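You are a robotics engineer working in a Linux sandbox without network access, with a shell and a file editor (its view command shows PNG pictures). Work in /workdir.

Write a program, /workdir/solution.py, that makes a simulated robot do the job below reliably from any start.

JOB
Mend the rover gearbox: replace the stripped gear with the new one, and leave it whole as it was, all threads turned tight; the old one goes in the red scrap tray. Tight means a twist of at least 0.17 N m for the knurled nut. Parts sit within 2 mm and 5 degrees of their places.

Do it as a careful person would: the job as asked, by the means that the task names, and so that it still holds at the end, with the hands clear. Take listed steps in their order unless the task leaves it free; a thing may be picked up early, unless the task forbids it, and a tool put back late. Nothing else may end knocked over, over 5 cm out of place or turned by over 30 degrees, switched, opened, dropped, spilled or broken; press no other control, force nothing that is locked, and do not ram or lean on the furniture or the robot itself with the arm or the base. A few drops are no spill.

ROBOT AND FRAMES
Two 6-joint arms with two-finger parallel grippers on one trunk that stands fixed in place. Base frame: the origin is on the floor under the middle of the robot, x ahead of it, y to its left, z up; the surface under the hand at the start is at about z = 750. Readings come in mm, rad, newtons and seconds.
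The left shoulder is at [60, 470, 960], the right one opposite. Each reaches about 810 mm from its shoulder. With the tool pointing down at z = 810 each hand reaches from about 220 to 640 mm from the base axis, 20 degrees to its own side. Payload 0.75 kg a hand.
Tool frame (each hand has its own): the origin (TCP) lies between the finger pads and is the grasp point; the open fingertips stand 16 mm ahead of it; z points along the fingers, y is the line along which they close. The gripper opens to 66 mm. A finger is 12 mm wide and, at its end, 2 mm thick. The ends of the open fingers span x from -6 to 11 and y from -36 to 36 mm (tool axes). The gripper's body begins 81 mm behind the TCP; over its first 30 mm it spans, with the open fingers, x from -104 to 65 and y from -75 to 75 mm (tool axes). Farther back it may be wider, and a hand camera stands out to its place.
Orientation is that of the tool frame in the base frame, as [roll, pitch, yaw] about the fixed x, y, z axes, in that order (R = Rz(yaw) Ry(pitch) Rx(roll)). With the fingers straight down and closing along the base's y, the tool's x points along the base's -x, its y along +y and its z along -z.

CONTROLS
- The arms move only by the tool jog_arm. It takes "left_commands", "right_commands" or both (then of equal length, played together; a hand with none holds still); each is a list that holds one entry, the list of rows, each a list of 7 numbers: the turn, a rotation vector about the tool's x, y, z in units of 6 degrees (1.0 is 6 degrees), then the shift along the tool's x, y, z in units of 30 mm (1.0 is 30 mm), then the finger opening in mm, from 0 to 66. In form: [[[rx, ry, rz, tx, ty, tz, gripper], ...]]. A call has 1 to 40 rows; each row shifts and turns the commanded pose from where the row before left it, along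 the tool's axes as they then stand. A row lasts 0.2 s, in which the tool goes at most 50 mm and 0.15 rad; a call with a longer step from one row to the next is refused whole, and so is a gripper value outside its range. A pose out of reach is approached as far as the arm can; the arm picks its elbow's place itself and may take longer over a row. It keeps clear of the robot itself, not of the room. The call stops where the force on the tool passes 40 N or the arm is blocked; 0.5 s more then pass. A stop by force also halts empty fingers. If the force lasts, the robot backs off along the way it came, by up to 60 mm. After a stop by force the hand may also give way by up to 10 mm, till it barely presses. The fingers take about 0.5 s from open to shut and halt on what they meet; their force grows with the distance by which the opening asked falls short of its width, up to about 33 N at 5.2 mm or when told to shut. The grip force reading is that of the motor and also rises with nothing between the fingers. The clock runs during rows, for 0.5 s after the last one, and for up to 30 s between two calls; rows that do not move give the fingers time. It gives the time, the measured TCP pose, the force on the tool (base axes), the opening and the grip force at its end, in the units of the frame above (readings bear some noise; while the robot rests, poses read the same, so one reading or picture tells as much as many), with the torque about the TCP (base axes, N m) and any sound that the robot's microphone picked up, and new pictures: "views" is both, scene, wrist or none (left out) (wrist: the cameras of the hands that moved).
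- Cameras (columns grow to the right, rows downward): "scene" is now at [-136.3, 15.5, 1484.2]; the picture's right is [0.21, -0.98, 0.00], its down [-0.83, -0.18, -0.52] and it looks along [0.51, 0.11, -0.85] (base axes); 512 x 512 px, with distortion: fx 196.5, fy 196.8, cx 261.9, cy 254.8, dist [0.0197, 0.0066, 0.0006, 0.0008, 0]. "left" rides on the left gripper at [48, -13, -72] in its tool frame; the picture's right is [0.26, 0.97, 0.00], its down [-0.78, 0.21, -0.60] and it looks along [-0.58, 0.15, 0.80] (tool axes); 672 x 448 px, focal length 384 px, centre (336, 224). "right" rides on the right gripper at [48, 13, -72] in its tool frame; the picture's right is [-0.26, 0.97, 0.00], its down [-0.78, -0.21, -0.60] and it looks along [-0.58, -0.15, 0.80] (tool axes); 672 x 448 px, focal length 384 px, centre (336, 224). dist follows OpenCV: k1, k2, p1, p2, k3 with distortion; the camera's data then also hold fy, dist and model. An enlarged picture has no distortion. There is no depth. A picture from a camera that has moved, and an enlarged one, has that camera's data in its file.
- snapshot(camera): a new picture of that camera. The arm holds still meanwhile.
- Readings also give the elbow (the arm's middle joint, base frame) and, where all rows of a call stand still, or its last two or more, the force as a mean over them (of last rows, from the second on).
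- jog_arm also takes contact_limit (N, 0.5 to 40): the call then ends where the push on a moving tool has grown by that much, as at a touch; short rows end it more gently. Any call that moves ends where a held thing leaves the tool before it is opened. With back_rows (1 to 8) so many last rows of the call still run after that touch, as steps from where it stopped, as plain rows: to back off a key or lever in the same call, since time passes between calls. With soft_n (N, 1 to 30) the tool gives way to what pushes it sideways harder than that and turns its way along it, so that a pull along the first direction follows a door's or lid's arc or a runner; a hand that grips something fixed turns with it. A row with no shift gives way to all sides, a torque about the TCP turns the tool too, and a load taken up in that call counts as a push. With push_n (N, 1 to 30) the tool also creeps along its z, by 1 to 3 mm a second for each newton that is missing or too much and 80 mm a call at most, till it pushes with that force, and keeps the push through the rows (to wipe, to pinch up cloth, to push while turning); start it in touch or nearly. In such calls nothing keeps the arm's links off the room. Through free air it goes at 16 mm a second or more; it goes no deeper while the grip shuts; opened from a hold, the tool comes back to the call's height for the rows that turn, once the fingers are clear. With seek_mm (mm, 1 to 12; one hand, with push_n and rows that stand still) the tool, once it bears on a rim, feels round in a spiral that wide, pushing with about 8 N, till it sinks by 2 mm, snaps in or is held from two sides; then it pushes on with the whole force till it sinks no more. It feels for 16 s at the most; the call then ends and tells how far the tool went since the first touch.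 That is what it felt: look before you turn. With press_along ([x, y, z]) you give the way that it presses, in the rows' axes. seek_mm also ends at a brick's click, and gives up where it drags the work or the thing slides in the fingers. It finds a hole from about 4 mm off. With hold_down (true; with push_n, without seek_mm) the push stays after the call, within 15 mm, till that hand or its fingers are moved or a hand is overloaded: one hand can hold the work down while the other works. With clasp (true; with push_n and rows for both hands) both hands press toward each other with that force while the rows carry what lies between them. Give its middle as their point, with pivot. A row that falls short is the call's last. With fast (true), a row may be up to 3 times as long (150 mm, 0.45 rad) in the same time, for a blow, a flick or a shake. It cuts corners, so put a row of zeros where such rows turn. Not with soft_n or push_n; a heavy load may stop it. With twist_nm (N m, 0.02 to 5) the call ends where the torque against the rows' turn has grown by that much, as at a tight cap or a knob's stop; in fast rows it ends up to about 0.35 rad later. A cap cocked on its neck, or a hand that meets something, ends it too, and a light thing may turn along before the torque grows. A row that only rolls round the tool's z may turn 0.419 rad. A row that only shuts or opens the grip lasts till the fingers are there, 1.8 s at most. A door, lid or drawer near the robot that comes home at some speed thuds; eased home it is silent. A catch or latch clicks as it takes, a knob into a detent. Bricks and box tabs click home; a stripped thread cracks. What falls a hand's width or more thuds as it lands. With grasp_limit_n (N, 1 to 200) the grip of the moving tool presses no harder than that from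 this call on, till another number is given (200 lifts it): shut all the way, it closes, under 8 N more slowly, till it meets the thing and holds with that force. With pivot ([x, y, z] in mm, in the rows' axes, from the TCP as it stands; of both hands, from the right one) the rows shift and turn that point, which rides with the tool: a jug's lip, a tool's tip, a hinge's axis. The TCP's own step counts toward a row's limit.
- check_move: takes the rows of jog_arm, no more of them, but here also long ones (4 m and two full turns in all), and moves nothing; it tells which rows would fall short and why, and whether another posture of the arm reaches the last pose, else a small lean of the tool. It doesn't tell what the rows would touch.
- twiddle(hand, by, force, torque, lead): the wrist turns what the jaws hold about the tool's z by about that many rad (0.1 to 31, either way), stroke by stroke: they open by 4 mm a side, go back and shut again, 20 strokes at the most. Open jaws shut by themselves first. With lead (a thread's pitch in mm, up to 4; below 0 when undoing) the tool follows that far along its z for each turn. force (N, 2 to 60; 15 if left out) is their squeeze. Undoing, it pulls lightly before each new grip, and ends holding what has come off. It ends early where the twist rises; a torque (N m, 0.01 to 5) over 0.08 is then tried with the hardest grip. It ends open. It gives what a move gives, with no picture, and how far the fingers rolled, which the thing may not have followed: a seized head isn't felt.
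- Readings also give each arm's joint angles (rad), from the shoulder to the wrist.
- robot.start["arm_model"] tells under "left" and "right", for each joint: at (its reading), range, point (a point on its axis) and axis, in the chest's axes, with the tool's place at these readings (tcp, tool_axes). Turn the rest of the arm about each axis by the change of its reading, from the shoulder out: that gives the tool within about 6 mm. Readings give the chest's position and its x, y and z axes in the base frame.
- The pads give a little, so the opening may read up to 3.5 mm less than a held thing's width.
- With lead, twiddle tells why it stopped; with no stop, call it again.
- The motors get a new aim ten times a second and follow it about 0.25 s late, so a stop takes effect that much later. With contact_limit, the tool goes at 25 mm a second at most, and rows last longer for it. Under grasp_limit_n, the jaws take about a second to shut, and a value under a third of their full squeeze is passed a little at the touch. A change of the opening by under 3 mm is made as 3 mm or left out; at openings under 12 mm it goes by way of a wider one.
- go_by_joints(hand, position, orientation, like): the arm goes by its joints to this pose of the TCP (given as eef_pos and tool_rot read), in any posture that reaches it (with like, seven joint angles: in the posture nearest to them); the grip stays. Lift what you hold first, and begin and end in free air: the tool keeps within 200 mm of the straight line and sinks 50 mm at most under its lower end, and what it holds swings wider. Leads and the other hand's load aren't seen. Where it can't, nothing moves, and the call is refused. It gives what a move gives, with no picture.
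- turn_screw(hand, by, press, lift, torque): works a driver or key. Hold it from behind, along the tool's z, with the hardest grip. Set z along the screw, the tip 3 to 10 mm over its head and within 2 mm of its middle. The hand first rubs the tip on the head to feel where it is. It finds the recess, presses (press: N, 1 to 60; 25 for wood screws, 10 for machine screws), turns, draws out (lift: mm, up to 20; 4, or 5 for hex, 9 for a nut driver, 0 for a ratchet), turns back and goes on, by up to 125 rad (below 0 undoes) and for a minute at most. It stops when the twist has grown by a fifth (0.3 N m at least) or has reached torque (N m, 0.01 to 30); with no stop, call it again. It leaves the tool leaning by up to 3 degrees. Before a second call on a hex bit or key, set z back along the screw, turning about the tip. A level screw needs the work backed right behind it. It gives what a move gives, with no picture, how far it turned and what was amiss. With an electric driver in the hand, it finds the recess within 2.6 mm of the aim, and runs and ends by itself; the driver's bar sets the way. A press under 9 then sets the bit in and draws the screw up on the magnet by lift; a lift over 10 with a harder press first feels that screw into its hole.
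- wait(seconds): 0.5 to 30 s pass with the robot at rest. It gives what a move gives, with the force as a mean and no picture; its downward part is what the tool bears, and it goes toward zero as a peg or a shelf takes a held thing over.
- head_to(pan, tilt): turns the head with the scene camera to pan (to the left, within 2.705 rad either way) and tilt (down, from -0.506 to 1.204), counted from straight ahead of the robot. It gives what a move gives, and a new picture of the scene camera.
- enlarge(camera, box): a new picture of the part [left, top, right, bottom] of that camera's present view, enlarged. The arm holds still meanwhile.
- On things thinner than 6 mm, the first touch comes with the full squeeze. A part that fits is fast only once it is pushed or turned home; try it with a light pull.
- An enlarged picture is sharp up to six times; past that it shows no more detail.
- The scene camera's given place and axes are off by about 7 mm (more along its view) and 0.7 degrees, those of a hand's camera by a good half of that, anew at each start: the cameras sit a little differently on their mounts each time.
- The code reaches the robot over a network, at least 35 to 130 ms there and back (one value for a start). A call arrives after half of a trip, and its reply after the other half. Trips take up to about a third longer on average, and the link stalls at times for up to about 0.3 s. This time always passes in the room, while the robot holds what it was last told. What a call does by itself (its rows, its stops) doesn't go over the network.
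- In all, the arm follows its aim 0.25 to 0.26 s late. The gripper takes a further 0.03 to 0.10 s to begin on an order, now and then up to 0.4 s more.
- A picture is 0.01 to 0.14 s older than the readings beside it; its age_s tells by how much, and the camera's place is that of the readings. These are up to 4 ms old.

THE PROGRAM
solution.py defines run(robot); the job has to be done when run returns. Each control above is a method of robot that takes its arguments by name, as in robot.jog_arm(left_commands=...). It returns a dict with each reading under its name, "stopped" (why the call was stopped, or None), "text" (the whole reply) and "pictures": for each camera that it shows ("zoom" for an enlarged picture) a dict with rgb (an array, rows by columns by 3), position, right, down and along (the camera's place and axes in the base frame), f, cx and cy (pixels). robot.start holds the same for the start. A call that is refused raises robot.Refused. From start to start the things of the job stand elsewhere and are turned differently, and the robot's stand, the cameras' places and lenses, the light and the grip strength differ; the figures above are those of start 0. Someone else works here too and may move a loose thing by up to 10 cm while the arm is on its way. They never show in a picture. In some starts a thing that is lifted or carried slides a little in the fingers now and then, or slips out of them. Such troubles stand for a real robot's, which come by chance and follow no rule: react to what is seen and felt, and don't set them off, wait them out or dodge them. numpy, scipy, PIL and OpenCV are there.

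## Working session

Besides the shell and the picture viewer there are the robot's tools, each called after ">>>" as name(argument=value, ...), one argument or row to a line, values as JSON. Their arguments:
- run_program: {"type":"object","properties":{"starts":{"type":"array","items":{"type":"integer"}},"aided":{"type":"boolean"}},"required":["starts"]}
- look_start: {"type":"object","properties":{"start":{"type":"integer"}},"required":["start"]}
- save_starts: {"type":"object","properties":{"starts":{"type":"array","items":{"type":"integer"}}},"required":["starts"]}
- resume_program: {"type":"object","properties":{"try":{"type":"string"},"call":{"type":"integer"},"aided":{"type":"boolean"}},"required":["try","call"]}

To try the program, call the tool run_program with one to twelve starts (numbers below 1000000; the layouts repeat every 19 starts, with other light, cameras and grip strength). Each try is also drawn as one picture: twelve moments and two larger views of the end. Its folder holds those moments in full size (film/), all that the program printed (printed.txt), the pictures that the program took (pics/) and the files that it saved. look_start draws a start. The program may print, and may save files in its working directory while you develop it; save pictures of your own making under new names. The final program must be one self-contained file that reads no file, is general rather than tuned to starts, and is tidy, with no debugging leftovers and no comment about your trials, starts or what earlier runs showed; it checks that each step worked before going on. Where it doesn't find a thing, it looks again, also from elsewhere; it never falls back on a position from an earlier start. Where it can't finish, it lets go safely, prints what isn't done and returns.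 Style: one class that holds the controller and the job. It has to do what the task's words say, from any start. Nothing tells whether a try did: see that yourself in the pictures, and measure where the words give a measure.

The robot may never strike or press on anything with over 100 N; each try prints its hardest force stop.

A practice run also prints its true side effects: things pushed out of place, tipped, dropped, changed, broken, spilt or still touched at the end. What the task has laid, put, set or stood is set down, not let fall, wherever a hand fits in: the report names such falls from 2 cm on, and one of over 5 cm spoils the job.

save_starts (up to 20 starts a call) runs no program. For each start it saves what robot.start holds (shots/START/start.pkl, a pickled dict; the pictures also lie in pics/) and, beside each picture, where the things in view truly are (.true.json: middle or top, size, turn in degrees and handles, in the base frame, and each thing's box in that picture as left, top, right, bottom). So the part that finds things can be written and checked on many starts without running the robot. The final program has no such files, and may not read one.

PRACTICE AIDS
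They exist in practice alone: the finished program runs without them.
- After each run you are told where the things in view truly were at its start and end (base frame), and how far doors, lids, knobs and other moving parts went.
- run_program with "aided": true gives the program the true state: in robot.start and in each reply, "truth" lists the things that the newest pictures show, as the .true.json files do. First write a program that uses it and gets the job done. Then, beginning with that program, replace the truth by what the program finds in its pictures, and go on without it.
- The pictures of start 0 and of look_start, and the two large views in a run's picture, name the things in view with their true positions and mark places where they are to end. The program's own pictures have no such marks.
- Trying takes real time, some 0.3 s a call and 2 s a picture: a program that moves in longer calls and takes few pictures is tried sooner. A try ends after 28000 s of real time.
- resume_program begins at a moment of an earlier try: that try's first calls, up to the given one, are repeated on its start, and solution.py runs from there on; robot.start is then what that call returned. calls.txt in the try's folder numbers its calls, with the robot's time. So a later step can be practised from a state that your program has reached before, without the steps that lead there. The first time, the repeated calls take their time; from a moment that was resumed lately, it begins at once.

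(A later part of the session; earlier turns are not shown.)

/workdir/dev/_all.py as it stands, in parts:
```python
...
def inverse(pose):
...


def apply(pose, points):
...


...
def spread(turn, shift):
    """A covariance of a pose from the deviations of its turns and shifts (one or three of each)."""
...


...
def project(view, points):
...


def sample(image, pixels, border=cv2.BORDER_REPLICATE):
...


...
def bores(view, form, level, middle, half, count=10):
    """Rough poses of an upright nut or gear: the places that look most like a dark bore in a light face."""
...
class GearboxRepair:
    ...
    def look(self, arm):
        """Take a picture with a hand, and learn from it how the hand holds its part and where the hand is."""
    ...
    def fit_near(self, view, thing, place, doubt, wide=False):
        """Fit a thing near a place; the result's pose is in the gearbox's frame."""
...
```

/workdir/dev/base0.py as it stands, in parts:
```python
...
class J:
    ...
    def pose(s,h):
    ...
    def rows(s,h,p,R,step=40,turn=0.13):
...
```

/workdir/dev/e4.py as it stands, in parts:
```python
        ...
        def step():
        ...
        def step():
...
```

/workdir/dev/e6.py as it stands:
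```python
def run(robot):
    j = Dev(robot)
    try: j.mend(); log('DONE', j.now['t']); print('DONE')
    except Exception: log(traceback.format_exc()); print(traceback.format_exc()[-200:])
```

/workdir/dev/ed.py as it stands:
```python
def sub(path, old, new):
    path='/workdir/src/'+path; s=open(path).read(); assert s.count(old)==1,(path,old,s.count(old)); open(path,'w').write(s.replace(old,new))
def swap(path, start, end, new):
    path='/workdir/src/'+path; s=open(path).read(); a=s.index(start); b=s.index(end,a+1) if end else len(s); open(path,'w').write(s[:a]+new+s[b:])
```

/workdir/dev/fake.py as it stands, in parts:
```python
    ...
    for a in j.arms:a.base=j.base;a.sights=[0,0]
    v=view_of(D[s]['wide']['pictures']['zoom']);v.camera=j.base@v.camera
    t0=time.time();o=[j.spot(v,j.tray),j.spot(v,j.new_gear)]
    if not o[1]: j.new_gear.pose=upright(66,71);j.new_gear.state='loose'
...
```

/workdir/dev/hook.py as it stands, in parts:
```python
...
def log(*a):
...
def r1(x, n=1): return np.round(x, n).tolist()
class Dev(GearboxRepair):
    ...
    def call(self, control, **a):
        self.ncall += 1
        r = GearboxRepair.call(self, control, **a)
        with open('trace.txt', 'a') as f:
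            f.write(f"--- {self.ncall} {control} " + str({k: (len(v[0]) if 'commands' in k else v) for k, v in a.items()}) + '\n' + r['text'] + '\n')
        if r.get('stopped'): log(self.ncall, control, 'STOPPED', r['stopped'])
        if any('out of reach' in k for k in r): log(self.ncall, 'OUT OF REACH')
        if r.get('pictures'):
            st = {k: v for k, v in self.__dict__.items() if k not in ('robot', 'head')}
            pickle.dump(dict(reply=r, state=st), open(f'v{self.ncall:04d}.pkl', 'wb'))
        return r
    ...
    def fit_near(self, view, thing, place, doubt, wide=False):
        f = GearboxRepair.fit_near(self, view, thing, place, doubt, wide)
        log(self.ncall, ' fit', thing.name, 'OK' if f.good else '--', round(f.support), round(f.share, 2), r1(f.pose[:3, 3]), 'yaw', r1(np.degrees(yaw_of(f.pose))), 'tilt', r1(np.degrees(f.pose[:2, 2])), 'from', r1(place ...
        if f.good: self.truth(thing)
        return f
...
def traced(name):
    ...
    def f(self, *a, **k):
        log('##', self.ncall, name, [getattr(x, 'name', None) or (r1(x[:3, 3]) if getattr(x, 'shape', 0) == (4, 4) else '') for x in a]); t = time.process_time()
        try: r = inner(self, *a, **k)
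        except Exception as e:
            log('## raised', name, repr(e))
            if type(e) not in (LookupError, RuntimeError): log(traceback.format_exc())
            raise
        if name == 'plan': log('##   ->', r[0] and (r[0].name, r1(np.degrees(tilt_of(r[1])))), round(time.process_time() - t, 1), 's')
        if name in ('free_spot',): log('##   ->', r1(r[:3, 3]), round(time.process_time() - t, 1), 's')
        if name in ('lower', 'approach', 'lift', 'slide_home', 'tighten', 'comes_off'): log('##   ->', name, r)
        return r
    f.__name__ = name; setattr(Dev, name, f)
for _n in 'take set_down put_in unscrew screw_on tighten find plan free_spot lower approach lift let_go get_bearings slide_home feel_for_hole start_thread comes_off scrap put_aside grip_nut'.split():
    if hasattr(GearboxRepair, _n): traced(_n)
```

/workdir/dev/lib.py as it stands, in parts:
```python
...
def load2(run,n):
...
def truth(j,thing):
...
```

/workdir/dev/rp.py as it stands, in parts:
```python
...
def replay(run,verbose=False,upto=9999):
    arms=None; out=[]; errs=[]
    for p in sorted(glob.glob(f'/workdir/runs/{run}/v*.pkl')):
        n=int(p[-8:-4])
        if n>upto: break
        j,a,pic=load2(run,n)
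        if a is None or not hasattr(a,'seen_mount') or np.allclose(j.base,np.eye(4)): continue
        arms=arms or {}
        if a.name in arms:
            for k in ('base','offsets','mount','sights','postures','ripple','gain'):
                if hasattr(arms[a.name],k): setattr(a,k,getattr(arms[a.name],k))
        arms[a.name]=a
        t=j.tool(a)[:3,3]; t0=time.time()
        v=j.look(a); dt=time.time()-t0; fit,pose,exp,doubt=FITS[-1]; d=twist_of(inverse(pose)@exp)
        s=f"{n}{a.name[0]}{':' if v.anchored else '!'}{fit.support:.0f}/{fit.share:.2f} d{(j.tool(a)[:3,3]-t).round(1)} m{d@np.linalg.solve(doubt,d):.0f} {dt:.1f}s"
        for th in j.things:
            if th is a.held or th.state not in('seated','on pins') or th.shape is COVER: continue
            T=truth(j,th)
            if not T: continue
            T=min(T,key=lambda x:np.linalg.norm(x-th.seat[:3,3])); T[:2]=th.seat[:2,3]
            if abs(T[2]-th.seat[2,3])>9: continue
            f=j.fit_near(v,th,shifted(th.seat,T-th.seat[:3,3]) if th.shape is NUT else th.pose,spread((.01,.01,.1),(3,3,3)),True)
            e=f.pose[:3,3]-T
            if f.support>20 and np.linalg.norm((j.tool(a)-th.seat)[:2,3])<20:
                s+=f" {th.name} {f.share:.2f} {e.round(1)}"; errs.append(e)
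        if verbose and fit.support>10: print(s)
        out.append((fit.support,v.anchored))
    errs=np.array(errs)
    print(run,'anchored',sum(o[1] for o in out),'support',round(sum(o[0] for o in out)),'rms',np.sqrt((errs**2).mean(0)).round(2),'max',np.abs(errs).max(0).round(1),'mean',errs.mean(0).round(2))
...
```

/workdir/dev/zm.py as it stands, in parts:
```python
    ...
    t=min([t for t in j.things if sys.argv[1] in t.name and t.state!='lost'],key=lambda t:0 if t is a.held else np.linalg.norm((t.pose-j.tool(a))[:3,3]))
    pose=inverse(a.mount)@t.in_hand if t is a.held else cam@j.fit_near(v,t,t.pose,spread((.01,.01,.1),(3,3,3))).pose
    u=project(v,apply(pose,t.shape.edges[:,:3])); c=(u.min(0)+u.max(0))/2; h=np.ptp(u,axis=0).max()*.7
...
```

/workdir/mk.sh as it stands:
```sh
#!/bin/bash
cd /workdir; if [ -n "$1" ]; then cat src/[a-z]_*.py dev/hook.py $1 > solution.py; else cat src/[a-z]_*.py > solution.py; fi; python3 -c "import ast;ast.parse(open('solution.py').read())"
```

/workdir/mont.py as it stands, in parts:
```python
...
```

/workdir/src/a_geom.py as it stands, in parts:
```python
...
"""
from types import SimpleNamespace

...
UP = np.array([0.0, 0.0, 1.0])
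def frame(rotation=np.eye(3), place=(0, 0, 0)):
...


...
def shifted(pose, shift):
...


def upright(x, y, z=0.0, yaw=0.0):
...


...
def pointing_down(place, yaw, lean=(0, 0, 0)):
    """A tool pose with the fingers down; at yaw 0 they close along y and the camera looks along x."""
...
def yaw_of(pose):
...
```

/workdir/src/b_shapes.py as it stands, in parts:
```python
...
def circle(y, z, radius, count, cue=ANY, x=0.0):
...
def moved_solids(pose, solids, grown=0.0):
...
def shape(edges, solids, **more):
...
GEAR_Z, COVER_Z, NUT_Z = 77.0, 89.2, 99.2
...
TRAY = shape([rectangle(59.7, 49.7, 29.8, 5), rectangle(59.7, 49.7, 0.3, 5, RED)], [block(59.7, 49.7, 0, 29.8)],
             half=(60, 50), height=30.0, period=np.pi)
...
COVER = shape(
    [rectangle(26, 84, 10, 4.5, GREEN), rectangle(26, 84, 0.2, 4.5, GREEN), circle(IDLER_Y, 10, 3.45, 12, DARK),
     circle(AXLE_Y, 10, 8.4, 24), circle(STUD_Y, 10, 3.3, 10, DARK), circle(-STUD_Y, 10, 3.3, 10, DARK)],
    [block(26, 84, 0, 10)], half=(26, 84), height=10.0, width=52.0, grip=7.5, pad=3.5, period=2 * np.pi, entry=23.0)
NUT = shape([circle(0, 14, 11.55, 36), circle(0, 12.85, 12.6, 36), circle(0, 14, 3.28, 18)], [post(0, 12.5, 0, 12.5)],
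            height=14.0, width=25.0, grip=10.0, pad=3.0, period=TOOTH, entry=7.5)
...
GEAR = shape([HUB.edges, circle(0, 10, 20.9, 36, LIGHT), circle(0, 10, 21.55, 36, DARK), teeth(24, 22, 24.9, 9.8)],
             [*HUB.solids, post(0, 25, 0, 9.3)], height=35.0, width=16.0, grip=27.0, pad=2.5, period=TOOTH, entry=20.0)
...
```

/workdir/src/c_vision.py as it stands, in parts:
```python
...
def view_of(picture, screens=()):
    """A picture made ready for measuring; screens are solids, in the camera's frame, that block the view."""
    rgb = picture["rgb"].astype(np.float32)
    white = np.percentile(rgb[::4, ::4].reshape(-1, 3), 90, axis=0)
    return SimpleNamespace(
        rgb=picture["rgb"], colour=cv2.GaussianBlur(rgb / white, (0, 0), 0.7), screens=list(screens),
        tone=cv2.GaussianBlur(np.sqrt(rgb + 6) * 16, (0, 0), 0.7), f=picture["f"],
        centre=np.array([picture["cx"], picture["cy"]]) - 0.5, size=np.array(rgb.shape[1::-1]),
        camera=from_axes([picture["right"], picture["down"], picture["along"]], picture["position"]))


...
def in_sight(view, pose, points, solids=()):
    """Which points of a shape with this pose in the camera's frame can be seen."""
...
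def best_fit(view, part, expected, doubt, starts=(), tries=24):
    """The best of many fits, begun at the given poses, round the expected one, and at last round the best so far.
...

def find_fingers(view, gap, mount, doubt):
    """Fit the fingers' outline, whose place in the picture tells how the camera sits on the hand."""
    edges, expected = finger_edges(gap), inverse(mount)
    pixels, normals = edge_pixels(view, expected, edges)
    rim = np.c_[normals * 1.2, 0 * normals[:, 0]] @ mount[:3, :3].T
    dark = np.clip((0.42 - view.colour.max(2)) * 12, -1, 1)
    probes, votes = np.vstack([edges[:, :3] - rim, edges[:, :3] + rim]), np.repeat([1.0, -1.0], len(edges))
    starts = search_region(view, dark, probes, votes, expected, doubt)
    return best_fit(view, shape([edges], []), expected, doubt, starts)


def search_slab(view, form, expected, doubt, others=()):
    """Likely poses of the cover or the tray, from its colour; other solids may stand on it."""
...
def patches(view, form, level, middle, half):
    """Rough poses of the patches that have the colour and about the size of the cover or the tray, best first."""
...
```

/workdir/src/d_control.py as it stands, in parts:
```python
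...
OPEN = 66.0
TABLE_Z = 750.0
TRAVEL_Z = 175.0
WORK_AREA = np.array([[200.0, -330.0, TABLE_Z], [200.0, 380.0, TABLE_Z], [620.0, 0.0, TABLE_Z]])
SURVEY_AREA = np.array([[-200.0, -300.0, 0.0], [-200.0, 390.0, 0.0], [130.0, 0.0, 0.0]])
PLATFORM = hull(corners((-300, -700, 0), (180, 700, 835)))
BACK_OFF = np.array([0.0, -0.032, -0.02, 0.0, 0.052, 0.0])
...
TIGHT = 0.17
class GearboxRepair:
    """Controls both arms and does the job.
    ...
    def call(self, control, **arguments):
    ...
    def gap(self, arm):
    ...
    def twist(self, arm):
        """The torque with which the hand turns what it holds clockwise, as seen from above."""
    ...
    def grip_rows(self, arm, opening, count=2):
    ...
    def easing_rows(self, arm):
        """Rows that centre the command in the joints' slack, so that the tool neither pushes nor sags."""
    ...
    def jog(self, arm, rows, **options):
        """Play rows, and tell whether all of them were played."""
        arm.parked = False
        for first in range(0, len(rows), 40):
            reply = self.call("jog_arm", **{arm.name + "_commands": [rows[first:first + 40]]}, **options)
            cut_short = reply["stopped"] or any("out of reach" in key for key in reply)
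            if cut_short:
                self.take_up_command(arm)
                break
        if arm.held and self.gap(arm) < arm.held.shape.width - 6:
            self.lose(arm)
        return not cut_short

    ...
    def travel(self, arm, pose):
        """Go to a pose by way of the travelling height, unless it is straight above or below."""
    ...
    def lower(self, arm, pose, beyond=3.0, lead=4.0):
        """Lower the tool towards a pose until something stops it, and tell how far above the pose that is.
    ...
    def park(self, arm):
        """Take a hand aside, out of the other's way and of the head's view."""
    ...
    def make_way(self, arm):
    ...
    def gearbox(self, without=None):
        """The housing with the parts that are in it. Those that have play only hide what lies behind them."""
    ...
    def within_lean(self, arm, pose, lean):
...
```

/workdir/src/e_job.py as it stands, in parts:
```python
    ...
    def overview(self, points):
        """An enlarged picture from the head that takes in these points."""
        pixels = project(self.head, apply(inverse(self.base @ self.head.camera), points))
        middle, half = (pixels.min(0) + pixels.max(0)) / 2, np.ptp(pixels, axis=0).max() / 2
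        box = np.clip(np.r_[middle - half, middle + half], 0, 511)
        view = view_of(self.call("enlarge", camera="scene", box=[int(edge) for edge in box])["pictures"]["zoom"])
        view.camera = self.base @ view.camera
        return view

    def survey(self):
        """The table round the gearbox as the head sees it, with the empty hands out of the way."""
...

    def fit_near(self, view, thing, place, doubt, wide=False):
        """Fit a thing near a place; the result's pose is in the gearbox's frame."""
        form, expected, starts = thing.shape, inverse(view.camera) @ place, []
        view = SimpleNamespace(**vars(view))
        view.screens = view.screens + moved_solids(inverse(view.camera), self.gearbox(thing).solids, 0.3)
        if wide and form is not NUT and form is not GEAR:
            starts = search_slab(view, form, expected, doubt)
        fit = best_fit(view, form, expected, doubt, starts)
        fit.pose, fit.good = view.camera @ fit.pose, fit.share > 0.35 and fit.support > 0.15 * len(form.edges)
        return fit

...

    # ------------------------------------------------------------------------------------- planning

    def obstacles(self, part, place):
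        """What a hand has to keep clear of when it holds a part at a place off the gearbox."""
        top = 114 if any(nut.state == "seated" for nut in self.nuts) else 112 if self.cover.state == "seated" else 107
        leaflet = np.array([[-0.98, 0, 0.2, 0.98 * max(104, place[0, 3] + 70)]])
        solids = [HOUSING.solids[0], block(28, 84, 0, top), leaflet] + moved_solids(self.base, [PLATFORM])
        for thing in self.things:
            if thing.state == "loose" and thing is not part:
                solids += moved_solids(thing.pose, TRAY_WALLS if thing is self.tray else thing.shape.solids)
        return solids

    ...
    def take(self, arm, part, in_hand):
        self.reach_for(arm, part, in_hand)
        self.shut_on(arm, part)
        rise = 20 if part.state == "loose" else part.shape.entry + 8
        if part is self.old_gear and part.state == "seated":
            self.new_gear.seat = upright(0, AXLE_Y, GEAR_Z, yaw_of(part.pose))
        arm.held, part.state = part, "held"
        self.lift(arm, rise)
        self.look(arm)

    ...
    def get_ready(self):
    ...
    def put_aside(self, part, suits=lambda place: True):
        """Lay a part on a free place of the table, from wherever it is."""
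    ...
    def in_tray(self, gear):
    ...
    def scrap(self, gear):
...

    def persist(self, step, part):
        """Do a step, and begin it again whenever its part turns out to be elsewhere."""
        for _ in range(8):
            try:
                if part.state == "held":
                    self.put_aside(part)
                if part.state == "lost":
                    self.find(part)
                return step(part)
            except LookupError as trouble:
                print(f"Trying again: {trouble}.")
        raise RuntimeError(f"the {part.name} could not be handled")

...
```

```bash
cd /workdir/dev; cat > t16.py <<'EOF'
# false and true shares of bores+fit in hand views
from lib import *
import sys
out={'nut':[[],[]],'gear':[[],[]]}
for run in sys.argv[1:]:
  for p in sorted(glob.glob(f'/workdir/runs/{run}/v*.pkl'))[2::4]:
    n=int(p[-8:-4]); j,a,pic=load2(run,n)
    if a is None or len(a.sights)<2 or a.held: continue
    v=j.look(a)
    for key,t in (('nut',j.nuts[0]),('gear',j.new_gear)):
        T=truth(j,t)+(truth(j,j.old_gear) if key=='gear' else [])
        for pl in bores(v,t.shape,0,v.camera[:2,3],350):
            if pl[0,3]>125: continue
            f=j.fit_near(v,t,pl,spread((0.008, 0.008, .1), (2, 2, 4)))
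            if f.support<.15*len(t.shape.edges): continue
            ok=any(np.linalg.norm(f.pose[:3,3]-x)<12 for x in T)
            e=(round(float(f.share),2),round(f.support),run[-2:],n,f.pose[:2,3].round().tolist())
            if ok and key=='gear':
                c=np.median(sample(v.colour,project(v,apply(inverse(v.camera)@f.pose,circle(0,35,5.5,16)[:,:3]))[None])[0],0); e+=(c.round(2).tolist(),)
            out[key][ok].append(e)
for k,(fa,tr) in out.items():
    print(k,'false',sorted(fa)[-6:]); print(k,'true',len(tr),sorted(tr)[:8])
EOF
export OMP_NUM_THREADS=1 OPENBLAS_NUM_THREADS=1; python3 t16.py 017_start38 017_start44 > /tmp/a.txt & python3 t16.py 017_start40 017_start45; wait; cat /tmp/a.txt
```

```text
nut false [(0.24, 22, '45', 254, [-36.0, 105.0]), (0.25, 17, '40', 20, [26.0, 88.0]), (0.25, 21, '45', 278, [-87.0, -194.0]), (0.25, 22, '40', 264, [-44.0, 99.0]), (0.26, 21, '40', 40, [-102.0, 81.0]), (0.26, 23, '40', 204, [-70.0, 72.0])]
nut true 5 [(0.41, 37, '45', 195, [-103.0, -24.0]), (0.55, 50, '45', 150, [-104.0, -22.0]), (0.55, 50, '45', 278, [-105.0, -22.0]), (0.59, 53, '45', 120, [-106.0, -22.0]), (0.61, 55, '45', 102, [-106.0, -22.0])]
gear false []
gear true 14 [(0.24, 54, '45', 120, [-126.0, 62.0], [1.0700000524520874, 1.1200000047683716, 1.159999966621399]), (0.27, 61, '45', 102, [-126.0, 62.0], [1.0800000429153442, 1.1299999952316284, 1.1699999570846558]), (0.4, 67, '45', 278, [-78.0, -167.0], [1.0299999713897705, 0.9399999976158142, 0.6600000262260437]), (0.52, 114, '45', 195, [-122.0, 59.0], [0.8700000047683716, 0.8700000047683716, 0.8700000047683716]), (0.53, 117, '45', 646, [-77.0, -164.0], [1.0199999809265137, 0.9800000190734863, 0.75]), (0.53, 118, '45', 457, [-77.0, -165.0], [1.0199999809265137, 0.9800000190734863, 0.7400000095367432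]), (0.54, 116, '40', 204, [-84.0, 78.0], [1.0, 1.0199999809265137, 1.0199999809265137]), (0.54, 119, '45', 482, [-77.0, -165.0], [1.0199999809265137, 0.9800000190734863, 0.75])]
nut false [(0.25, 16, '44', 189, [-132.0, -2.0]), (0.25, 18, '44', 217, [-132.0, 4.0]), (0.27, 17, '44', 203, [-122.0, 5.0]), (0.28, 16, '44', 182, [-123.0, 7.0]), (0.28, 19, '44', 210, [-133.0, 5.0]), (0.34, 17, '44', 196, [-130.0, 8.0])]
nut true 4 [(0.4, 36, '38', 389, [-117.0, 10.0]), (0.58, 52, '38', 339, [-93.0, 310.0]), (0.59, 53, '38', 83, [-93.0, 310.0]), (0.61, 55, '38', 160, [-115.0, 10.0])]
gear false []
gear true 10 [(0.46, 77, '44', 182, [65.0, 72.0], [1.0499999523162842, 1.059999942779541, 1.0800000429153442]), (0.48, 79, '44', 189, [65.0, 72.0], [1.0499999523162842, 1.0499999523162842, 1.059999942779541]), (0.5, 81, '44', 203, [66.0, 71.0], [1.0499999523162842, 1.059999942779541, 1.0800000429153442]), (0.5, 81, '44', 210, [65.0, 72.0], [1.0499999523162842, 1.059999942779541, 1.0800000429153442]), (0.51, 82, '44', 217, [65.0, 71.0], [1.0499999523162842, 1.059999942779541, 1.0700000524520874]), (0.51, 83, '44', 196, [65.0, 71.0], [1.0499999523162842, 1.059999942779541, 1.0800000429153442]), (0.51, 113, '38', 460, [-120.0, -104.0], [0.8899999856948853, 0.7900000214576721, 0.5299999713897705]), (0.53, 87, '44', 175, [66.0, 72.0], [1.0499999523162842, 1.0700000524520874, 1.0800000429153442])]
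```

```bash
cd /workdir/dev; python3 - <<'EOF'
from ed import *
sub('c_vision.py','''def find_fingers(''','''def is_brass(view, pose):
    """Whether the gear with this pose in the camera's frame is the brass one, and not the white one."""
    points = np.vstack([circle(0, 35, 5.5, 12), circle(0, 10, 15, 24)])[:, :3]
    red, _, blue = np.median(sample(view.colour, project(view, apply(pose, points[in_sight(view, pose, points)]))[None])[0], axis=0)
    return blue < 0.85 * red


def find_fingers(''')
swap('e_job.py','    def fit_near(','    # ------------------------------------------------------------------------------------- planning','''    def fit_near(self, view, thing, place, doubt):
        """Fit a thing near a place; the result's pose is in the gearbox's frame."""
        form, expected, view = thing.shape, inverse(view.camera) @ place, SimpleNamespace(**vars(view))
        view.screens = view.screens + moved_solids(inverse(view.camera), self.gearbox(thing).solids, 0.3)
        fit = best_fit(view, form, expected, doubt, search_slab(view, form, expected, doubt) if form is COVER or form is TRAY else ())
        fit.good = fit.share > (0.28 if view.from_head else 0.35) and fit.support > (12 if fit.share > 0.7 else 0.15 * len(form.edges))
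        fit.good = fit.good and (form is not GEAR or is_brass(view, fit.pose) == (thing is self.old_gear))
        fit.pose = view.camera @ fit.pose
        return fit

    def candidates(self, view, thing, level):
        """Rough poses at which a thing may be standing at this level."""
        form, middle = thing.shape, (-40, 40) if view.from_head else view.camera[:2, 3]
        if form is NUT or form is GEAR:
            places = bores(view, form, level, middle, 350)
        else:
            places = [place @ upright(0, 0, 0, yaw) for place in patches(view, form, level, middle, 400)[:3]
                      for yaw in np.arange(0, form.period - 1, np.pi)]
        twins = [nut.pose for nut in self.nuts if form is NUT and nut is not thing and nut.state != "lost"]
        return [place for place in places if place[0, 3] < LEAFLET_X + 20 and (not level or (abs(place[:2, 3]) < (30, 86)).all())
                and all(np.linalg.norm((place - twin)[:2, 3]) > 18 for twin in twins)]

    def spot(self, view, thing, levels=(0,)):
        """Look for a loose thing in a picture, first where it was, and note its pose if it shows."""
        turns, small = (0.008, 0.008, 0.02 if thing.shape is NUT else 0.1), thing.shape is NUT or thing.shape is GEAR
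        fits = [self.fit_near(view, thing, thing.pose, spread(turns, (4, 4, 3)))] if thing.state == "loose" else []
        if not any(fit.good for fit in fits):
            fits = [self.fit_near(view, thing, place, spread(turns, (2, 2, 4) if small else (12, 12, 6)))
                    for level in levels for place in self.candidates(view, thing, level)]
        fits = [fit for fit in fits if fit.good]
        if fits:
            pose, eye = max(fits, key=lambda fit: fit.merit).pose, view.camera[:3, 3]
            place = eye + (pose[:3, 3] - eye) * eye[2] / (eye[2] - pose[2, 3]) if view.from_head else pose[:3, 3]
            thing.state, thing.pose = "loose", upright(*place, yaw_of(pose))
        return bool(fits)

    def spot_on_pins(self, view, part):
        doubt = spread((0.03, 0.03, 0.1 if part.shape is GEAR else 0.03), 4)
        fits = [self.fit_near(view, part, shifted(part.seat, UP * rise), doubt) for rise in np.arange(0, part.shape.entry + 3, 5)]
        fit = max(fits, key=lambda each: (each.good, each.merit))
        if fit.good and (part is self.cover or np.linalg.norm((fit.pose - part.seat)[:2, 3]) < 4):
            part.state, part.pose = "on pins", fit.pose
        return part.state == "on pins"

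    def look_from(self, x, y, yaw):
        """A picture from above this place, or None if no hand is free to go there."""
        pose = pointing_down((x, y, TRAVEL_Z + 20), yaw)
        for arm in sorted(self.arms, key=lambda each: np.linalg.norm(apply(self.base, each.chain.shoulder)[:2] - (x, y))):
            if len(arm.sights) > 1 and not any(each.held for each in self.arms if each is not arm) and self.within_lean(arm, pose, 0.45):
                self.make_way(arm)
                self.travel(arm, pose)
                return self.look(arm)
        return None

    def find(self, thing):
        """Look for a thing on its pins if it was last seen there, then with the head, and then with the hands all round."""
        if thing.state == "lost" and thing.pose[2, 3] > 40 and np.linalg.norm((thing.pose - thing.seat)[:2, 3]) < 40:
            view = self.look_from(-45, thing.seat[1, 3], 0)
            if view and self.spot_on_pins(view, thing):
                return
        lookouts = LOOKOUTS
        if self.spot(self.survey(), thing):
            if thing is self.tray:
                return
            lookouts = [(thing.pose[0, 3] - 45, thing.pose[1, 3], 0)] + lookouts
        for lookout in lookouts:
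            view = self.look_from(*lookout)
            if view and self.spot(view, thing, (0, 65, 80, NUT_Z)):
                return
        thing.state = "lost"
        raise RuntimeError(f"the {thing.name} was not found")

''')
sub('c_vision.py','''        centre=np.array([picture["cx"]''','''        from_head=picture["position"][2] > 1300, centre=np.array([picture["cx"]''')
sub('c_vision.py''',''', size=np.array(rgb.shape[1::-1]),
        camera=''',''',
        size=np.array(rgb.shape[1::-1]), camera=''')
sub('d_control.py','TRAVEL_Z = 175.0\n','''TRAVEL_Z = 175.0
LEAFLET_X = 104.0
LOOKOUTS = [(30, 130, -1.2), (10, -130, 1.2), (-130, 120, -1.0), (-130, -150, 1.0), (-60, 260, -0.5), (-60, -230, 0.3), (-60, 0, 0)]
''')
sub('e_job.py','max(104, place','max(LEAFLET_X, place')
sub('e_job.py','if part is self.old_gear and part.state == "seated":','if part is self.old_gear and part.state != "loose":')
sub('d_control.py','''            reply = self.call("jog_arm", **{arm.name + "_commands": [rows[first:first + 40]]}, **options)
            cut_short = reply["stopped"] or any("out of reach" in key for key in reply)
''','''            try:
                reply = self.call("jog_arm", **{arm.name + "_commands": [rows[first:first + 40]]}, **options)
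                cut_short = reply["stopped"] or any("out of reach" in key for key in reply)
            except self.robot.Refused:
                cut_short = True
''')
swap('e_job.py','    def persist(',None,'''    def check_tray(self, gear):
        self.find(self.tray)
        self.find(gear)
        if not self.in_tray(gear):
            self.scrap(gear)

    def persist(self, step, part):
        """Do a step, and begin it again whenever its part turns out to be elsewhere."""
        for _ in range(8):
            try:
                if part.state == "held":
                    self.put_aside(part)
                if part.state == "lost":
                    self.find(part)
                return step(part)
            except LookupError as trouble:
                print(f"Trying again: {trouble}.")
        raise RuntimeError(f"the {part.name} could not be handled")

    def withdraw(self):
        """Set down whatever is still held, let go, and take both hands clear."""
        for arm in sorted(self.arms, key=lambda each: each.parked):
            with suppress(LookupError, RuntimeError):
                if arm.held:
                    self.put_aside(arm.held)
            with suppress(LookupError, RuntimeError):
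                if arm.held:
                    tool = self.tool(arm)
                    self.lower(arm, shifted(tool, -UP * tool[2, 3]))
            arm.held = None
            with suppress(RuntimeError):
                if self.gap(arm) < OPEN - 5:
                    self.jog(arm, self.easing_rows(arm) + self.grip_rows(arm, min(OPEN, self.gap(arm) + 20)))
                self.park(arm)

    def mend(self):
        steps = [(self.take_off, part, f"taking off the {part.name}") for part in (*self.nuts, self.cover)]
        steps += [(self.scrap, self.old_gear, "putting the old gear in the tray")]
        steps += [(self.put_in, part, f"fitting the {part.name}") for part in (self.new_gear, self.cover)]
        steps += [(self.screw_on, nut, f"tightening the {nut.name}") for nut in self.nuts]
        steps += [(self.check_tray, self.old_gear, "checking the tray")]
        try:
            self.get_ready()
            while steps:
                self.persist(*steps[0][:2])
                steps.pop(0)
            print("The gearbox is mended, and the old gear is in the scrap tray.")
        except (LookupError, RuntimeError, ValueError, self.robot.Refused) as trouble:
            print(f"Stopped, because {trouble}. Not done: {', '.join(step[2] for step in steps)}.")
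        self.withdraw()


def run(robot):
    GearboxRepair(robot).mend()
''')
sub('a_geom.py','from types import','from contextlib import suppress\nfrom types import')
EOF
python3 - <<'EOF'
s=open('/workdir/dev/hook.py').read()
s=s.replace("def fit_near(self, view, thing, place, doubt, wide=False):","def fit_near(self, view, thing, place, doubt):").replace("place, doubt, wide)","place, doubt)")
s=s.replace("        log(self.ncall, ' fit', thing.name,","        if f.share > .2: log(self.ncall, ' fit', thing.name,")
s=s.replace("        r = GearboxRepair.call(self, control, **a)\n","        try: r = GearboxRepair.call(self, control, **a)\n        except Exception as e: log(self.ncall, 'REFUSED', repr(e)); self.ncall -= 1; raise\n        if r.get('heard'): log(self.ncall, 'HEARD', r['heard'])\n")
s=s.replace("if name in ('lower', 'approach', 'lift', 'slide_home', 'tighten', 'comes_off'): log('##   ->', name, r)","if name in ('lower', 'approach', 'lift', 'slide_home', 'comes_off'): log('##   ->', name, r if isinstance(r, (bool, np.bool_)) else round(r, 1))\n        if name == 'tighten' and r: log('##   -> TIGHT undone', round(a[1].undone, 2), 'twist', self.twist(a[0]), 'drag', a[2], 'z', r1(self.tool(a[0])[2, 3]))")
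s=s.replace("put_aside grip_nut'","put_aside grip_nut check_tray withdraw'")
open('/workdir/dev/hook.py','w').write(s)
open('/workdir/dev/e6.py','w').write('''def run(robot):
    j = Dev(robot)
    try: j.mend(); log('END', j.now['t'])
    except Exception: log(traceback.format_exc()); print(traceback.format_exc()[-200:])
''')
s=open('/workdir/dev/rp.py').read().replace("(3,3,3)),True)","(3,3,3)))"); open('/workdir/dev/rp.py','w').write(s)
EOF
grep -n -B3 -A3 "heard" ../runs/013_start7/trace.txt | head -12; cd /workdir; ./mk.sh dev/e6.py; cd dev;  export OMP_NUM_THREADS=1 OPENBLAS_NUM_THREADS=1; python3 fake.py | cut -c1-200; grep -n "view_of(" ../src/*.py | cut -c1-120
```

```text
1013-chest position: [-0.1, -0.0, 959.9]
1014-chest axes: [[1.0, 0.0, 0.0], [0.0, 1.0, 0.0], [0.0, 0.0, 1.0]]
1015-head pan, tilt: [-0.002, 0.948]
1016:heard: thud
1017-stopped in row 13 (left hand): the held thing left the tool; the commanded pose is now the measured one
1018---- 59 jog_arm {'left_commands': 3}
1019-t: 125.9
../src/c_vision.py:4:def view_of(picture, screens=()):
../src/d_control.py:303:            fit = find_fingers(view_of(picture), self.gap(arm), arm.mount, moved_doubt(arm.mount
../src/d_control.py:319:            self.head = view_of(self.call("head_to", pan=pan, tilt=0.95)["pictures"]["scene"])
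../src/e_job.py:8:        view = view_of(self.call("enlarge", camera="scene", box=[int(edge) for edge in box])["pictures
../src/e_job.py:22:        view = view_of(picture, moved_solids(inverse(arm.mount), [hull(piece) for piece in finger_corTraceback (most recent call last):
  File "/workdir/dev/fake.py", line 14, in <module>
    a=j.nut_arm(nut);nut.pose=j.free_spot(v,a,nut,holding(NUT,0),[(cs,COVER)]);nut.state='loose';o+=[a.name[0],round(np.degrees(tilt_of(j.over_stud(a,nut,NUT_Z,STROKE))),1),round(j.roll_of(a,j.reaching(a,j.over_stud(a,nut,NUT_Z,-STROKE))),2),nut.pose[:2,3].round()]
                                                                                                                                        ~~~~~~~~~~~^^^^^^^^^^^^^^^^^^^^
TypeError: GearboxRepair.over_stud() takes 4 positional arguments but 5 were given
```

```bash
cd /workdir/dev; python3 - <<'EOF'
from ed import *
sub('c_vision.py','from_head=picture["position"][2] > 1300,','from_head=False,')
sub('e_job.py','        view.camera = self.base @ view.camera\n','        view.camera, view.from_head = self.base @ view.camera, True\n')
s=open('fake.py').read().replace("a,nut,NUT_Z,","a,nut.seat,").replace("v.camera=j.base@v.camera","v.camera=j.base@v.camera;v.from_head=True").replace("o=[j.spot(v,j.tray),j.spot(v,j.new_gear)]","o=[j.spot(v,j.tray),j.spot(v,j.new_gear),j.new_gear.pose[:2,3].round()]"); open('fake.py','w').write(s)
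EOF
export OMP_NUM_THREADS=1 OPENBLAS_NUM_THREADS=1; python3 fake.py | sed 's/np.float64//g' | cut -c1-200; cd ..; ./mk.sh dev/e6.py
```

```text
0 True True [ -42. -245.] l 0 [-116.  154.] l 0.0 -2.9 [-104.   10.] l 0.0 -2.9 [-32. 286.] [-116.  166.] ('l', 0, -45) ('r', 20, 46) 3.5
1 True True [-146. -153.] l 0 [-80. 214.] l 0.0 -2.9 [ 16. 322.] l 0.0 -2.9 [-104.   70.] [-80. 214.] ('r', 0, -45) ('r', 0, 5) 3.2
2 True True [-92.  68.] l 4 [-116.  226.] l 0.0 -2.9 [-164.   10.] r 4.6 -2.9 [-152. -110.] [-116.  226.] ('r', 17, 45) ('l', 7, -36) 2.9
3 True True [-88.  10.] l 0 [-116.  166.] l 0.0 -2.9 [-32. 286.] l 0.0 -2.9 [-140.  -62.] [-116.  166.] ('r', 20, 60) ('l', 0, -20) 3.9
4 True True [-90. -34.] l 0 [-92. 202.] l 0.0 -2.9 [  4. 310.] l 0.0 -2.9 [-104.   70.] [-80. 214.] ('r', 0, -45) ('l', 0, -21) 2.7
5 True True [-71.  39.] l 0 [-80. 202.] l 0.0 -2.9 [ 16. 310.] l 0.0 -2.9 [-104.  -26.] [-80. 202.] ('r', 0, -45) ('l', 0, 1) 3.3
6 True False [0. 0.] l 0 [-116.  154.] l 0.0 -2.9 [-104.   -2.] l 0.0 -2.9 [-128.  -74.] [-116.  154.] ('l', 19, -45) ('l', 0, 180) 3.4
7 True True [-121.   65.] l 0 [-80. 214.] l 0.0 -2.9 [-164.  154.] l 5.3 -2.9 [-164.  226.] [-80. 214.] ('l', 10, -45) ('l', 0, -90) 3.2
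8 True False [0. 0.] l 0 [-68. 214.] l 0.0 -2.9 [ 28. 322.] l 0.0 -2.9 [ -92. -122.] [-68. 214.] ('r', 0, -45) ('l', 0, 180) 5.8
9 True True [-115.  -53.] l 0 [-128.  106.] l 0.0 -2.9 [-44. 154.] l 0.0 -2.9 [-152. -134.] [-128.  106.] ('l', 9, -30) ('l', 0, -173) 3.1
10 True True [-148.    8.] l 4 [-116.  166.] l 0.0 -2.9 [-92. 322.] r 4.6 -2.9 [-140.  -86.] [-116.  166.] ('r', 17, 45) ('l', 7, -58) 3.1
11 True True [-88. -38.] l 0 [-116.  154.] l 0.0 -2.9 [-140. -110.] l 0.0 -2.9 [-152.   10.] [-116.  154.] ('r', 20, 60) ('l', 0, -12) 3.5
12 True True [-50. 132.] l 0 [-140.  154.] l 0.0 -2.9 [-44. 286.] r 0.0 -2.9 [-104. -122.] [-140.  154.] ('r', 9, 60) ('l', 0, -48) 2.4
13 True True [-123.  -44.] l 0 [-116.  154.] l 0.0 -2.9 [-32. 286.] l 0.0 -2.9 [ 52. 310.] [-116.  154.] ('l', 17, -45) ('l', 0, -95) 2.4
14 True True [-90.  42.] l 0 [-152.  178.] l 0.0 -2.9 [-68. 154.] l 0.0 -2.9 [-68. 274.] [-152.  178.] ('l', 6, -45) ('l', 0, -15) 2.4
15 True True [-75. -38.] l 0 [-116.  154.] l 0.0 -2.9 [-20. 298.] l 5.3 -2.9 [-152.   10.] [-116.  154.] ('l', 26, -45) ('l', 0, -7) 3.4
16 True True [-97.  43.] l 0 [-80. 202.] l 0.0 -2.9 [-128.  -38.] l 0.0 -2.9 [-128. -122.] [-80. 202.] ('l', 19, -45) ('l', 0, -27) 3.8
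17 True True [-147.   30.] l 0 [-92. 226.] l 0.0 -2.9 [  4. 334.] r 0.0 -2.9 [-104.  -98.] [-92. 226.] ('r', 0, 60) ('l', 0, -3) 2.5
18 True True [ -95. -222.] l 4 [-116.  154.] l 0.0 -2.9 [-104.   -2.] r 4.6 -2.9 [-104. -134.] [-116.  154.] ('r', 17, 45) ('r', 17, 38) 2.6
```

>>> run_program(
  starts=[46,48,53,55],
  aided=true,
)

```text
start 46: the program ran to its end; ended at 780 s after 401 calls; force stops 0; side effects: none; picture: runs/018_start46/film.png
truly, at the start (base frame, mm): new gear middle [261.0, 12.0, 767.0], turned 133.0 degrees; gearbox cover middle [370.0, 45.0, 844.0], turned -90.0 degrees; knurled nut middle [370.0, 117.0, 856.0], turned -90.0 degrees; knurled nut middle [370.0, -27.0, 856.0], turned -90.0 degrees; stripped gear middle [372.0, 25.0, 844.0], turned -90.0 degrees; red scrap tray top [405.0, -158.0, 754.0], turned -120.0 degrees; red jumper lead middle [411.0, 246.0, 752.0]; scrap tray middle [405.0, -158.0, 765.0], turned -120.0 degrees; leaflet middle [613.0, 43.0, 883.0], turned -89.0 degrees; black jumper lead middle [355.0, 490.0, 752.0]
truly, at the end (base frame, mm): double gear middle [370.0, 60.0, 827.0], turned -90.0 degrees; new gear middle [370.0, 25.0, 844.0], turned 152.0 degrees; gearbox cover middle [371.0, 45.0, 844.0], turned -90.0 degrees; knurled nut middle [370.0, 117.0, 856.0], turned 80.0 degrees; knurled nut middle [370.0, -27.0, 856.0], turned 54.0 degrees; stripped gear middle [404.0, -159.0, 771.0], turned 23.0 degrees; red scrap tray top [405.0, -158.0, 754.0], turned -120.0 degrees; black jumper lead middle [355.0, 490.0, 752.0]; red jumper lead middle [411.0, 246.0, 752.0]; scrap tray middle [405.0, -158.0, 765.0], turned -120.0 degrees
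The gearbox is mended, and the old gear is in the scrap tray.

start 48: the program ran to its end; ended at 840 s after 431 calls; force stops 0; side effects: none; picture: runs/018_start48/film.png
truly, at the start (base frame, mm): double gear middle [470.0, 60.0, 827.0], turned -90.0 degrees; new gear middle [324.0, 51.0, 767.0], turned -65.0 degrees; gearbox cover middle [470.0, 45.0, 844.0], turned -90.0 degrees; knurled nut middle [470.0, 117.0, 856.0], turned -90.0 degrees; knurled nut middle [470.0, -27.0, 856.0], turned -90.0 degrees; stripped gear middle [472.0, 25.0, 844.0], turned -90.0 degrees; red scrap tray top [364.0, -172.0, 754.0], turned 45.0 degrees; scrap tray middle [364.0, -172.0, 765.0], turned 45.0 degrees; red jumper lead middle [511.0, 247.0, 752.0]; leaflet middle [711.0, 76.0, 883.0], turned -94.0 degrees; black jumper lead middle [455.0, 490.0, 752.0]
truly, at the end (base frame, mm): double gear middle [470.0, 60.0, 827.0], turned -89.0 degrees; new gear middle [470.0, 25.0, 844.0], turned -62.0 degrees; gearbox cover middle [470.0, 44.0, 844.0], turned -90.0 degrees; knurled nut middle [470.0, 117.0, 856.0], turned 79.0 degrees; knurled nut middle [470.0, -27.0, 856.0], turned 177.0 degrees; stripped gear middle [366.0, -171.0, 771.0], turned -98.0 degrees; red scrap tray top [364.0, -172.0, 754.0], turned 45.0 degrees; black jumper lead middle [455.0, 490.0, 752.0]; scrap tray middle [364.0, -172.0, 765.0], turned 45.0 degrees; red jumper lead middle [511.0, 247.0, 752.0]
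Trying again: the old gear cannot be taken as planned.
Trying again: the cover has been moved.
The gearbox is mended, and the old gear is in the scrap tray.

start 53: the program ran to its end; ended at 758 s after 397 calls; force stops 0; side effects: none; picture: runs/018_start53/film.png
truly, at the start (base frame, mm): double gear middle [470.0, 110.0, 827.0], turned -90.0 degrees; new gear middle [391.0, 57.0, 767.0], turned 91.0 degrees; gearbox cover middle [470.0, 95.0, 844.0], turned -90.0 degrees; knurled nut middle [470.0, 167.0, 856.0], turned -90.0 degrees; knurled nut middle [470.0, 23.0, 856.0], turned -90.0 degrees; red scrap tray top [391.0, -129.0, 754.0], turned -81.0 degrees; scrap tray middle [391.0, -129.0, 765.0], turned -81.0 degrees; red jumper lead middle [511.0, 297.0, 752.0]; leaflet middle [692.0, 132.0, 883.0], turned -81.0 degrees
truly, at the end (base frame, mm): double gear middle [470.0, 110.0, 827.0], turned -88.0 degrees; new gear middle [470.0, 75.0, 844.0], turned 60.0 degrees; gearbox cover middle [470.0, 95.0, 844.0], turned -90.0 degrees; knurled nut middle [470.0, 167.0, 856.0], turned 70.0 degrees; knurled nut middle [470.0, 23.0, 856.0], turned -11.0 degrees; stripped gear middle [394.0, -128.0, 771.0], turned -118.0 degrees; red scrap tray top [391.0, -129.0, 754.0], turned -81.0 degrees; black jumper lead middle [455.0, 540.0, 752.0]; red jumper lead middle [511.0, 297.0, 752.0]; scrap tray middle [391.0, -129.0, 765.0], turned -81.0 degrees
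Trying again: the right nut slipped from the fingers.
The gearbox is mended, and the old gear is in the scrap tray.

start 55: the program ran to its end; ended at 36 s after 19 calls; force stops 0; side effects: none; picture: runs/018_start55/film.png
truly, at the start (base frame, mm): double gear middle [370.0, 10.0, 827.0], turned -90.0 degrees; new gear middle [231.0, 14.0, 767.0], turned 154.0 degrees; gearbox cover middle [370.0, -5.0, 844.0], turned -90.0 degrees; knurled nut middle [370.0, 67.0, 856.0], turned -90.0 degrees; knurled nut middle [370.0, -77.0, 856.0], turned -90.0 degrees; stripped gear middle [372.0, -25.0, 844.0], turned -90.0 degrees; red scrap tray top [361.0, -239.0, 754.0], turned -86.0 degrees; scrap tray middle [361.0, -239.0, 765.0], turned -86.0 degrees; red jumper lead middle [411.0, 197.0, 752.0]; leaflet middle [612.0, -30.0, 883.0], turned -91.0 degrees
truly, at the end (base frame, mm): double gear middle [370.0, 10.0, 827.0], turned -90.0 degrees; new gear middle [231.0, 14.0, 767.0], turned 154.0 degrees; gearbox cover middle [370.0, -5.0, 844.0], turned -90.0 degrees; knurled nut middle [370.0, 67.0, 856.0], turned -90.0 degrees; knurled nut middle [370.0, -77.0, 856.0], turned -90.0 degrees; stripped gear middle [372.0, -25.0, 844.0], turned -90.0 degrees; red scrap tray top [361.0, -239.0, 754.0], turned -86.0 degrees; scrap tray middle [361.0, -239.0, 765.0], turned -86.0 degrees; red jumper lead middle [411.0, 197.0, 752.0]; leaflet middle [612.0, -30.0, 883.0], turned -91.0 degrees
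^^^^^^^^^^^^^^^^^^^^^^^^^^^^^^^^^^^^^^^^^^^^^^^^^^^^^^^^^
cv2.error: OpenCV(4.12.0) /io/opencv/modules/imgproc/src/imgwarp.cpp:1703: error: (-215:Assertion failed) !_map1.empty() in function 'remap'
```

```bash
cd /workdir; for s in 46 48 53; do echo == $s; dev/lg.py 018_start$s 0 600 0 | grep -E "TIGHT|raised|HEARD|FAILED|slide_home|-> lower [1-9][0-9]|REFUSED|feel|left the|OUT" | tr '\n' ';' | sed 's/## //g; s/-> //g'; echo; done; n=$(grep -n "slipped" runs/018_start53/log.txt | head -1 | cut -d: -f1); sed -n "$((n-14)),$((n+30))p" runs/018_start53/log.txt | cut -c1-190 | sed 's/  */ /g; s/, /,/g'
```

```text
== 46
slide_home True;lower 22.3;253 feel_for_hole [left];slide_home True;TIGHT undone 0.02 twist 0.37 drag 0.06 z 121.1;TIGHT undone -0.26 twist 0.34 drag 0.06 z 121.6;
== 48
raised take LookupError(the old gear cannot be taken as planned);raised scrap LookupError(the old gear cannot be taken as planned);slide_home True;raised take LookupError(the cover has been moved);raised put_in LookupError(the cover has been moved);slide_home True;TIGHT undone -0.07 twist 0.36 drag 0.06 z 122.4;TIGHT undone -4.8 twist 0.37 drag 0.06 z 115.5;
== 53
raised set_down LookupError(the right nut slipped from the fingers);raised put_aside LookupError(the right nut slipped from the fingers);132 STOP row 1 (left hand): the held thing left the tool;slide_home True;slide_home True;TIGHT undone 0.08 twist 0.36 drag 0.06 z 120.9;TIGHT undone -0.11 twist 0.36 drag 0.07 z 119.8;
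## 126 comes_off ['left','right nut']
## 126 lift ['left','','']
127 jog4 l [-2.8,-67.8,130.9] miss [-3.1,2.9,-19.9] [1.1,1.1,-0.4] tilt [4.8,-5.6] yaw 119.5 roll -2.87 gap 23.3 F [0.8,-1.2,-1.2] 0.07 lag [1.6,3.8,-6.0] t 275.9
## -> lift 8.5
## 127 lift ['left','']
128 jog4 l [-3.9,-66.6,140.8] miss [-3.5,3.7,-23.6] [1.4,1.2,-0.4] tilt [4.8,-5.6] yaw 119.1 roll -2.86 gap 23.3 F [0.6,-0.2,-1.9] 0.07 lag [1.6,3.8,-6.0] t 277.2
## -> lift 9.8
## -> comes_off True
129 jog8 l [-2.6,-68.5,148.3] miss [-2.4,2.0,-15.5] [0.8,1.0,0.2] tilt [5.2,-6.2] yaw -44.9 roll -0.0 gap 23.3 F [0.4,-1.6,-0.8] 0.05 lag [1.6,3.8,-6.0] t 279.4
130 hold right nut OK 31 0.46 grip point [3.72,-0.18,7.73] moved [1.11,-0.18,0.65] tilt [6.1,1.9] turned [-0.1,0.4,-0.0]
 truth [([-87.0,312.0,0.0],-79.0,0),([-4.0,-66.0,131.0],-89.0,11)]
130 sight l OK 71 0.55 [-0.06,-0.2,0.19] [0.3,0.0,0.9] maha 1.5
## 130 set_down ['left',[-8.0,310.0,0.0]]
131 jog16 l [-2.7,304.5,56.5] miss [4.4,-1.1,-0.8] [-0.8,-0.5,-0.4] tilt [0.9,5.5] yaw -77.2 roll 1.07 gap 8.8 F [0.9,-0.1,1.2] -0.02 lag [1.6,3.8,-6.0] t 284.4
## raised set_down LookupError('the right nut slipped from the fingers')
## raised put_aside LookupError('the right nut slipped from the fingers')
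## 131 find ['right nut']
132 jog_arm STOPPED stopped in row 1 (left hand): the held thing left the tool; the commanded pose is now the measured one
132 jog4 l [-3.4,304.6,55.2] miss [0.0,0.0,0.0] [0.0,0.0,0.0] tilt [0.8,5.5] yaw -77.2 roll 1.07 gap 0.0 F [0.8,-0.5,0.8] -0.08 lag [1.6,3.8,-6.0] t 284.8
133 jog14 l [-188.8,326.0,254.0] miss [2.8,3.0,-6.4] [0.1,-0.5,-0.7] tilt [1.1,-0.8] yaw 1.5 roll -0.2 gap 66.0 F [2.4,-0.5,0.7] -0.06 lag [1.6,3.8,-6.0] t 288.2
134 fit right nut OK 33 0.37 [-0.8,308.7,-0.0] yaw 0.0 tilt [0.0,0.0] from [-1.0,309.0,0.0]
 truth [([-87.0,312.0,0.0],-79.0,0),([-1.0,309.0,0.0],-123.0,0)]
134 fit right nut OK 32 0.36 [-62.1,-36.6,5.7] yaw -0.0 tilt [0.0,-0.0] from [-64.0,-36.0,0.0]
 truth [([-87.0,312.0,0.0],-79.0,0),([-1.0,309.0,0.0],-123.0,0)]
135 jog5 l [-49.5,311.7,189.2] miss [-3.7,3.1,-5.8] [-0.2,0.1,0.4] tilt [-0.1,-0.2] yaw 0.4 roll -0.15 gap 66.0 F [-3.7,-0.6,-0.1] 0.09 lag [1.6,3.8,-6.0] t 290.4
136 sight l -- 0 0.0 [0.0,0.0,0.0] [0.0,0.0,0.0] maha 0.0
136 fit right nut OK 47 0.52 [-3.7,309.6,-2.0] yaw -0.0 tilt [0.0,0.0] from [-0.8,308.7,0.0]
 truth [([-87.0,312.0,0.0],-79.0,0),([-1.0,309.0,0.0],-123.0,0)]
CHECK take_off_cover call 136 t 290.4
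## 136 put_aside ['cover']
137 jog5 l [-187.8,326.9,255.8] miss [3.8,4.0,-4.6] [0.2,-0.5,-0.1] tilt [1.2,-0.7] yaw 2.0 roll -0.21 gap 66.0 F [2.1,-0.3,0.8] -0.01 lag [1.6,3.8,-6.0] t 292.6
## 138 plan ['cover','']
## -> ('left',0.0) 0.0 s
## 138 free_spot ['','left','cover',[3.5,0.0,17.5]]
## -> [-116.0,154.0,0.0] 0.1 s
## 138 take ['left','cover',[3.5,0.0,17.5]]
139 jog16 l [4.1,1.1,150.8] miss [4.1,4.6,-0.9] [0.1,-0.7,0.6] tilt [0.7,0.1] yaw -89.4 roll 0.86 gap 66.0 F [0.2,-0.4,0.9] 0.07 lag [1.6,3.8,-6.0] t 296.5
140 sight l OK 119 0.64 [-0.26,-0.02,-0.06] [-0.4,-0.5,0.3] maha 1.2
140 fit cover OK 72 0.72 [0.0,0.3,89.3] yaw 0.0 tilt [-0.0,-0.2] from [0.0,0.0,89.2]
 truth [([0.0,0.0,89.0],-90.0,0)]
## 140 approach ['left',[0.0,-3.2,116.8],'']
141 jog6 l [1.4,-1.4,114.6] miss [1.4,1.8,-2.2] [0.5,-0.5,-0.3] tilt [0.5,0.5] yaw -90.3 roll 0.87 gap 66.0 F [-0.7,0.4,0.5] 0.02 lag [1.6,3.8,-6.0] t 300.4
## -> approach True
142 sight l OK 123 0.66 [-0.15,-0.07,0.14] [0.7,0.2,0.1] maha 1.0
142 fit cover OK 72 0.7 [-0.3,0.0,89.2] yaw -0.1 tilt [-0.0,-0.1] from [0.0,0.3,89.3]
```

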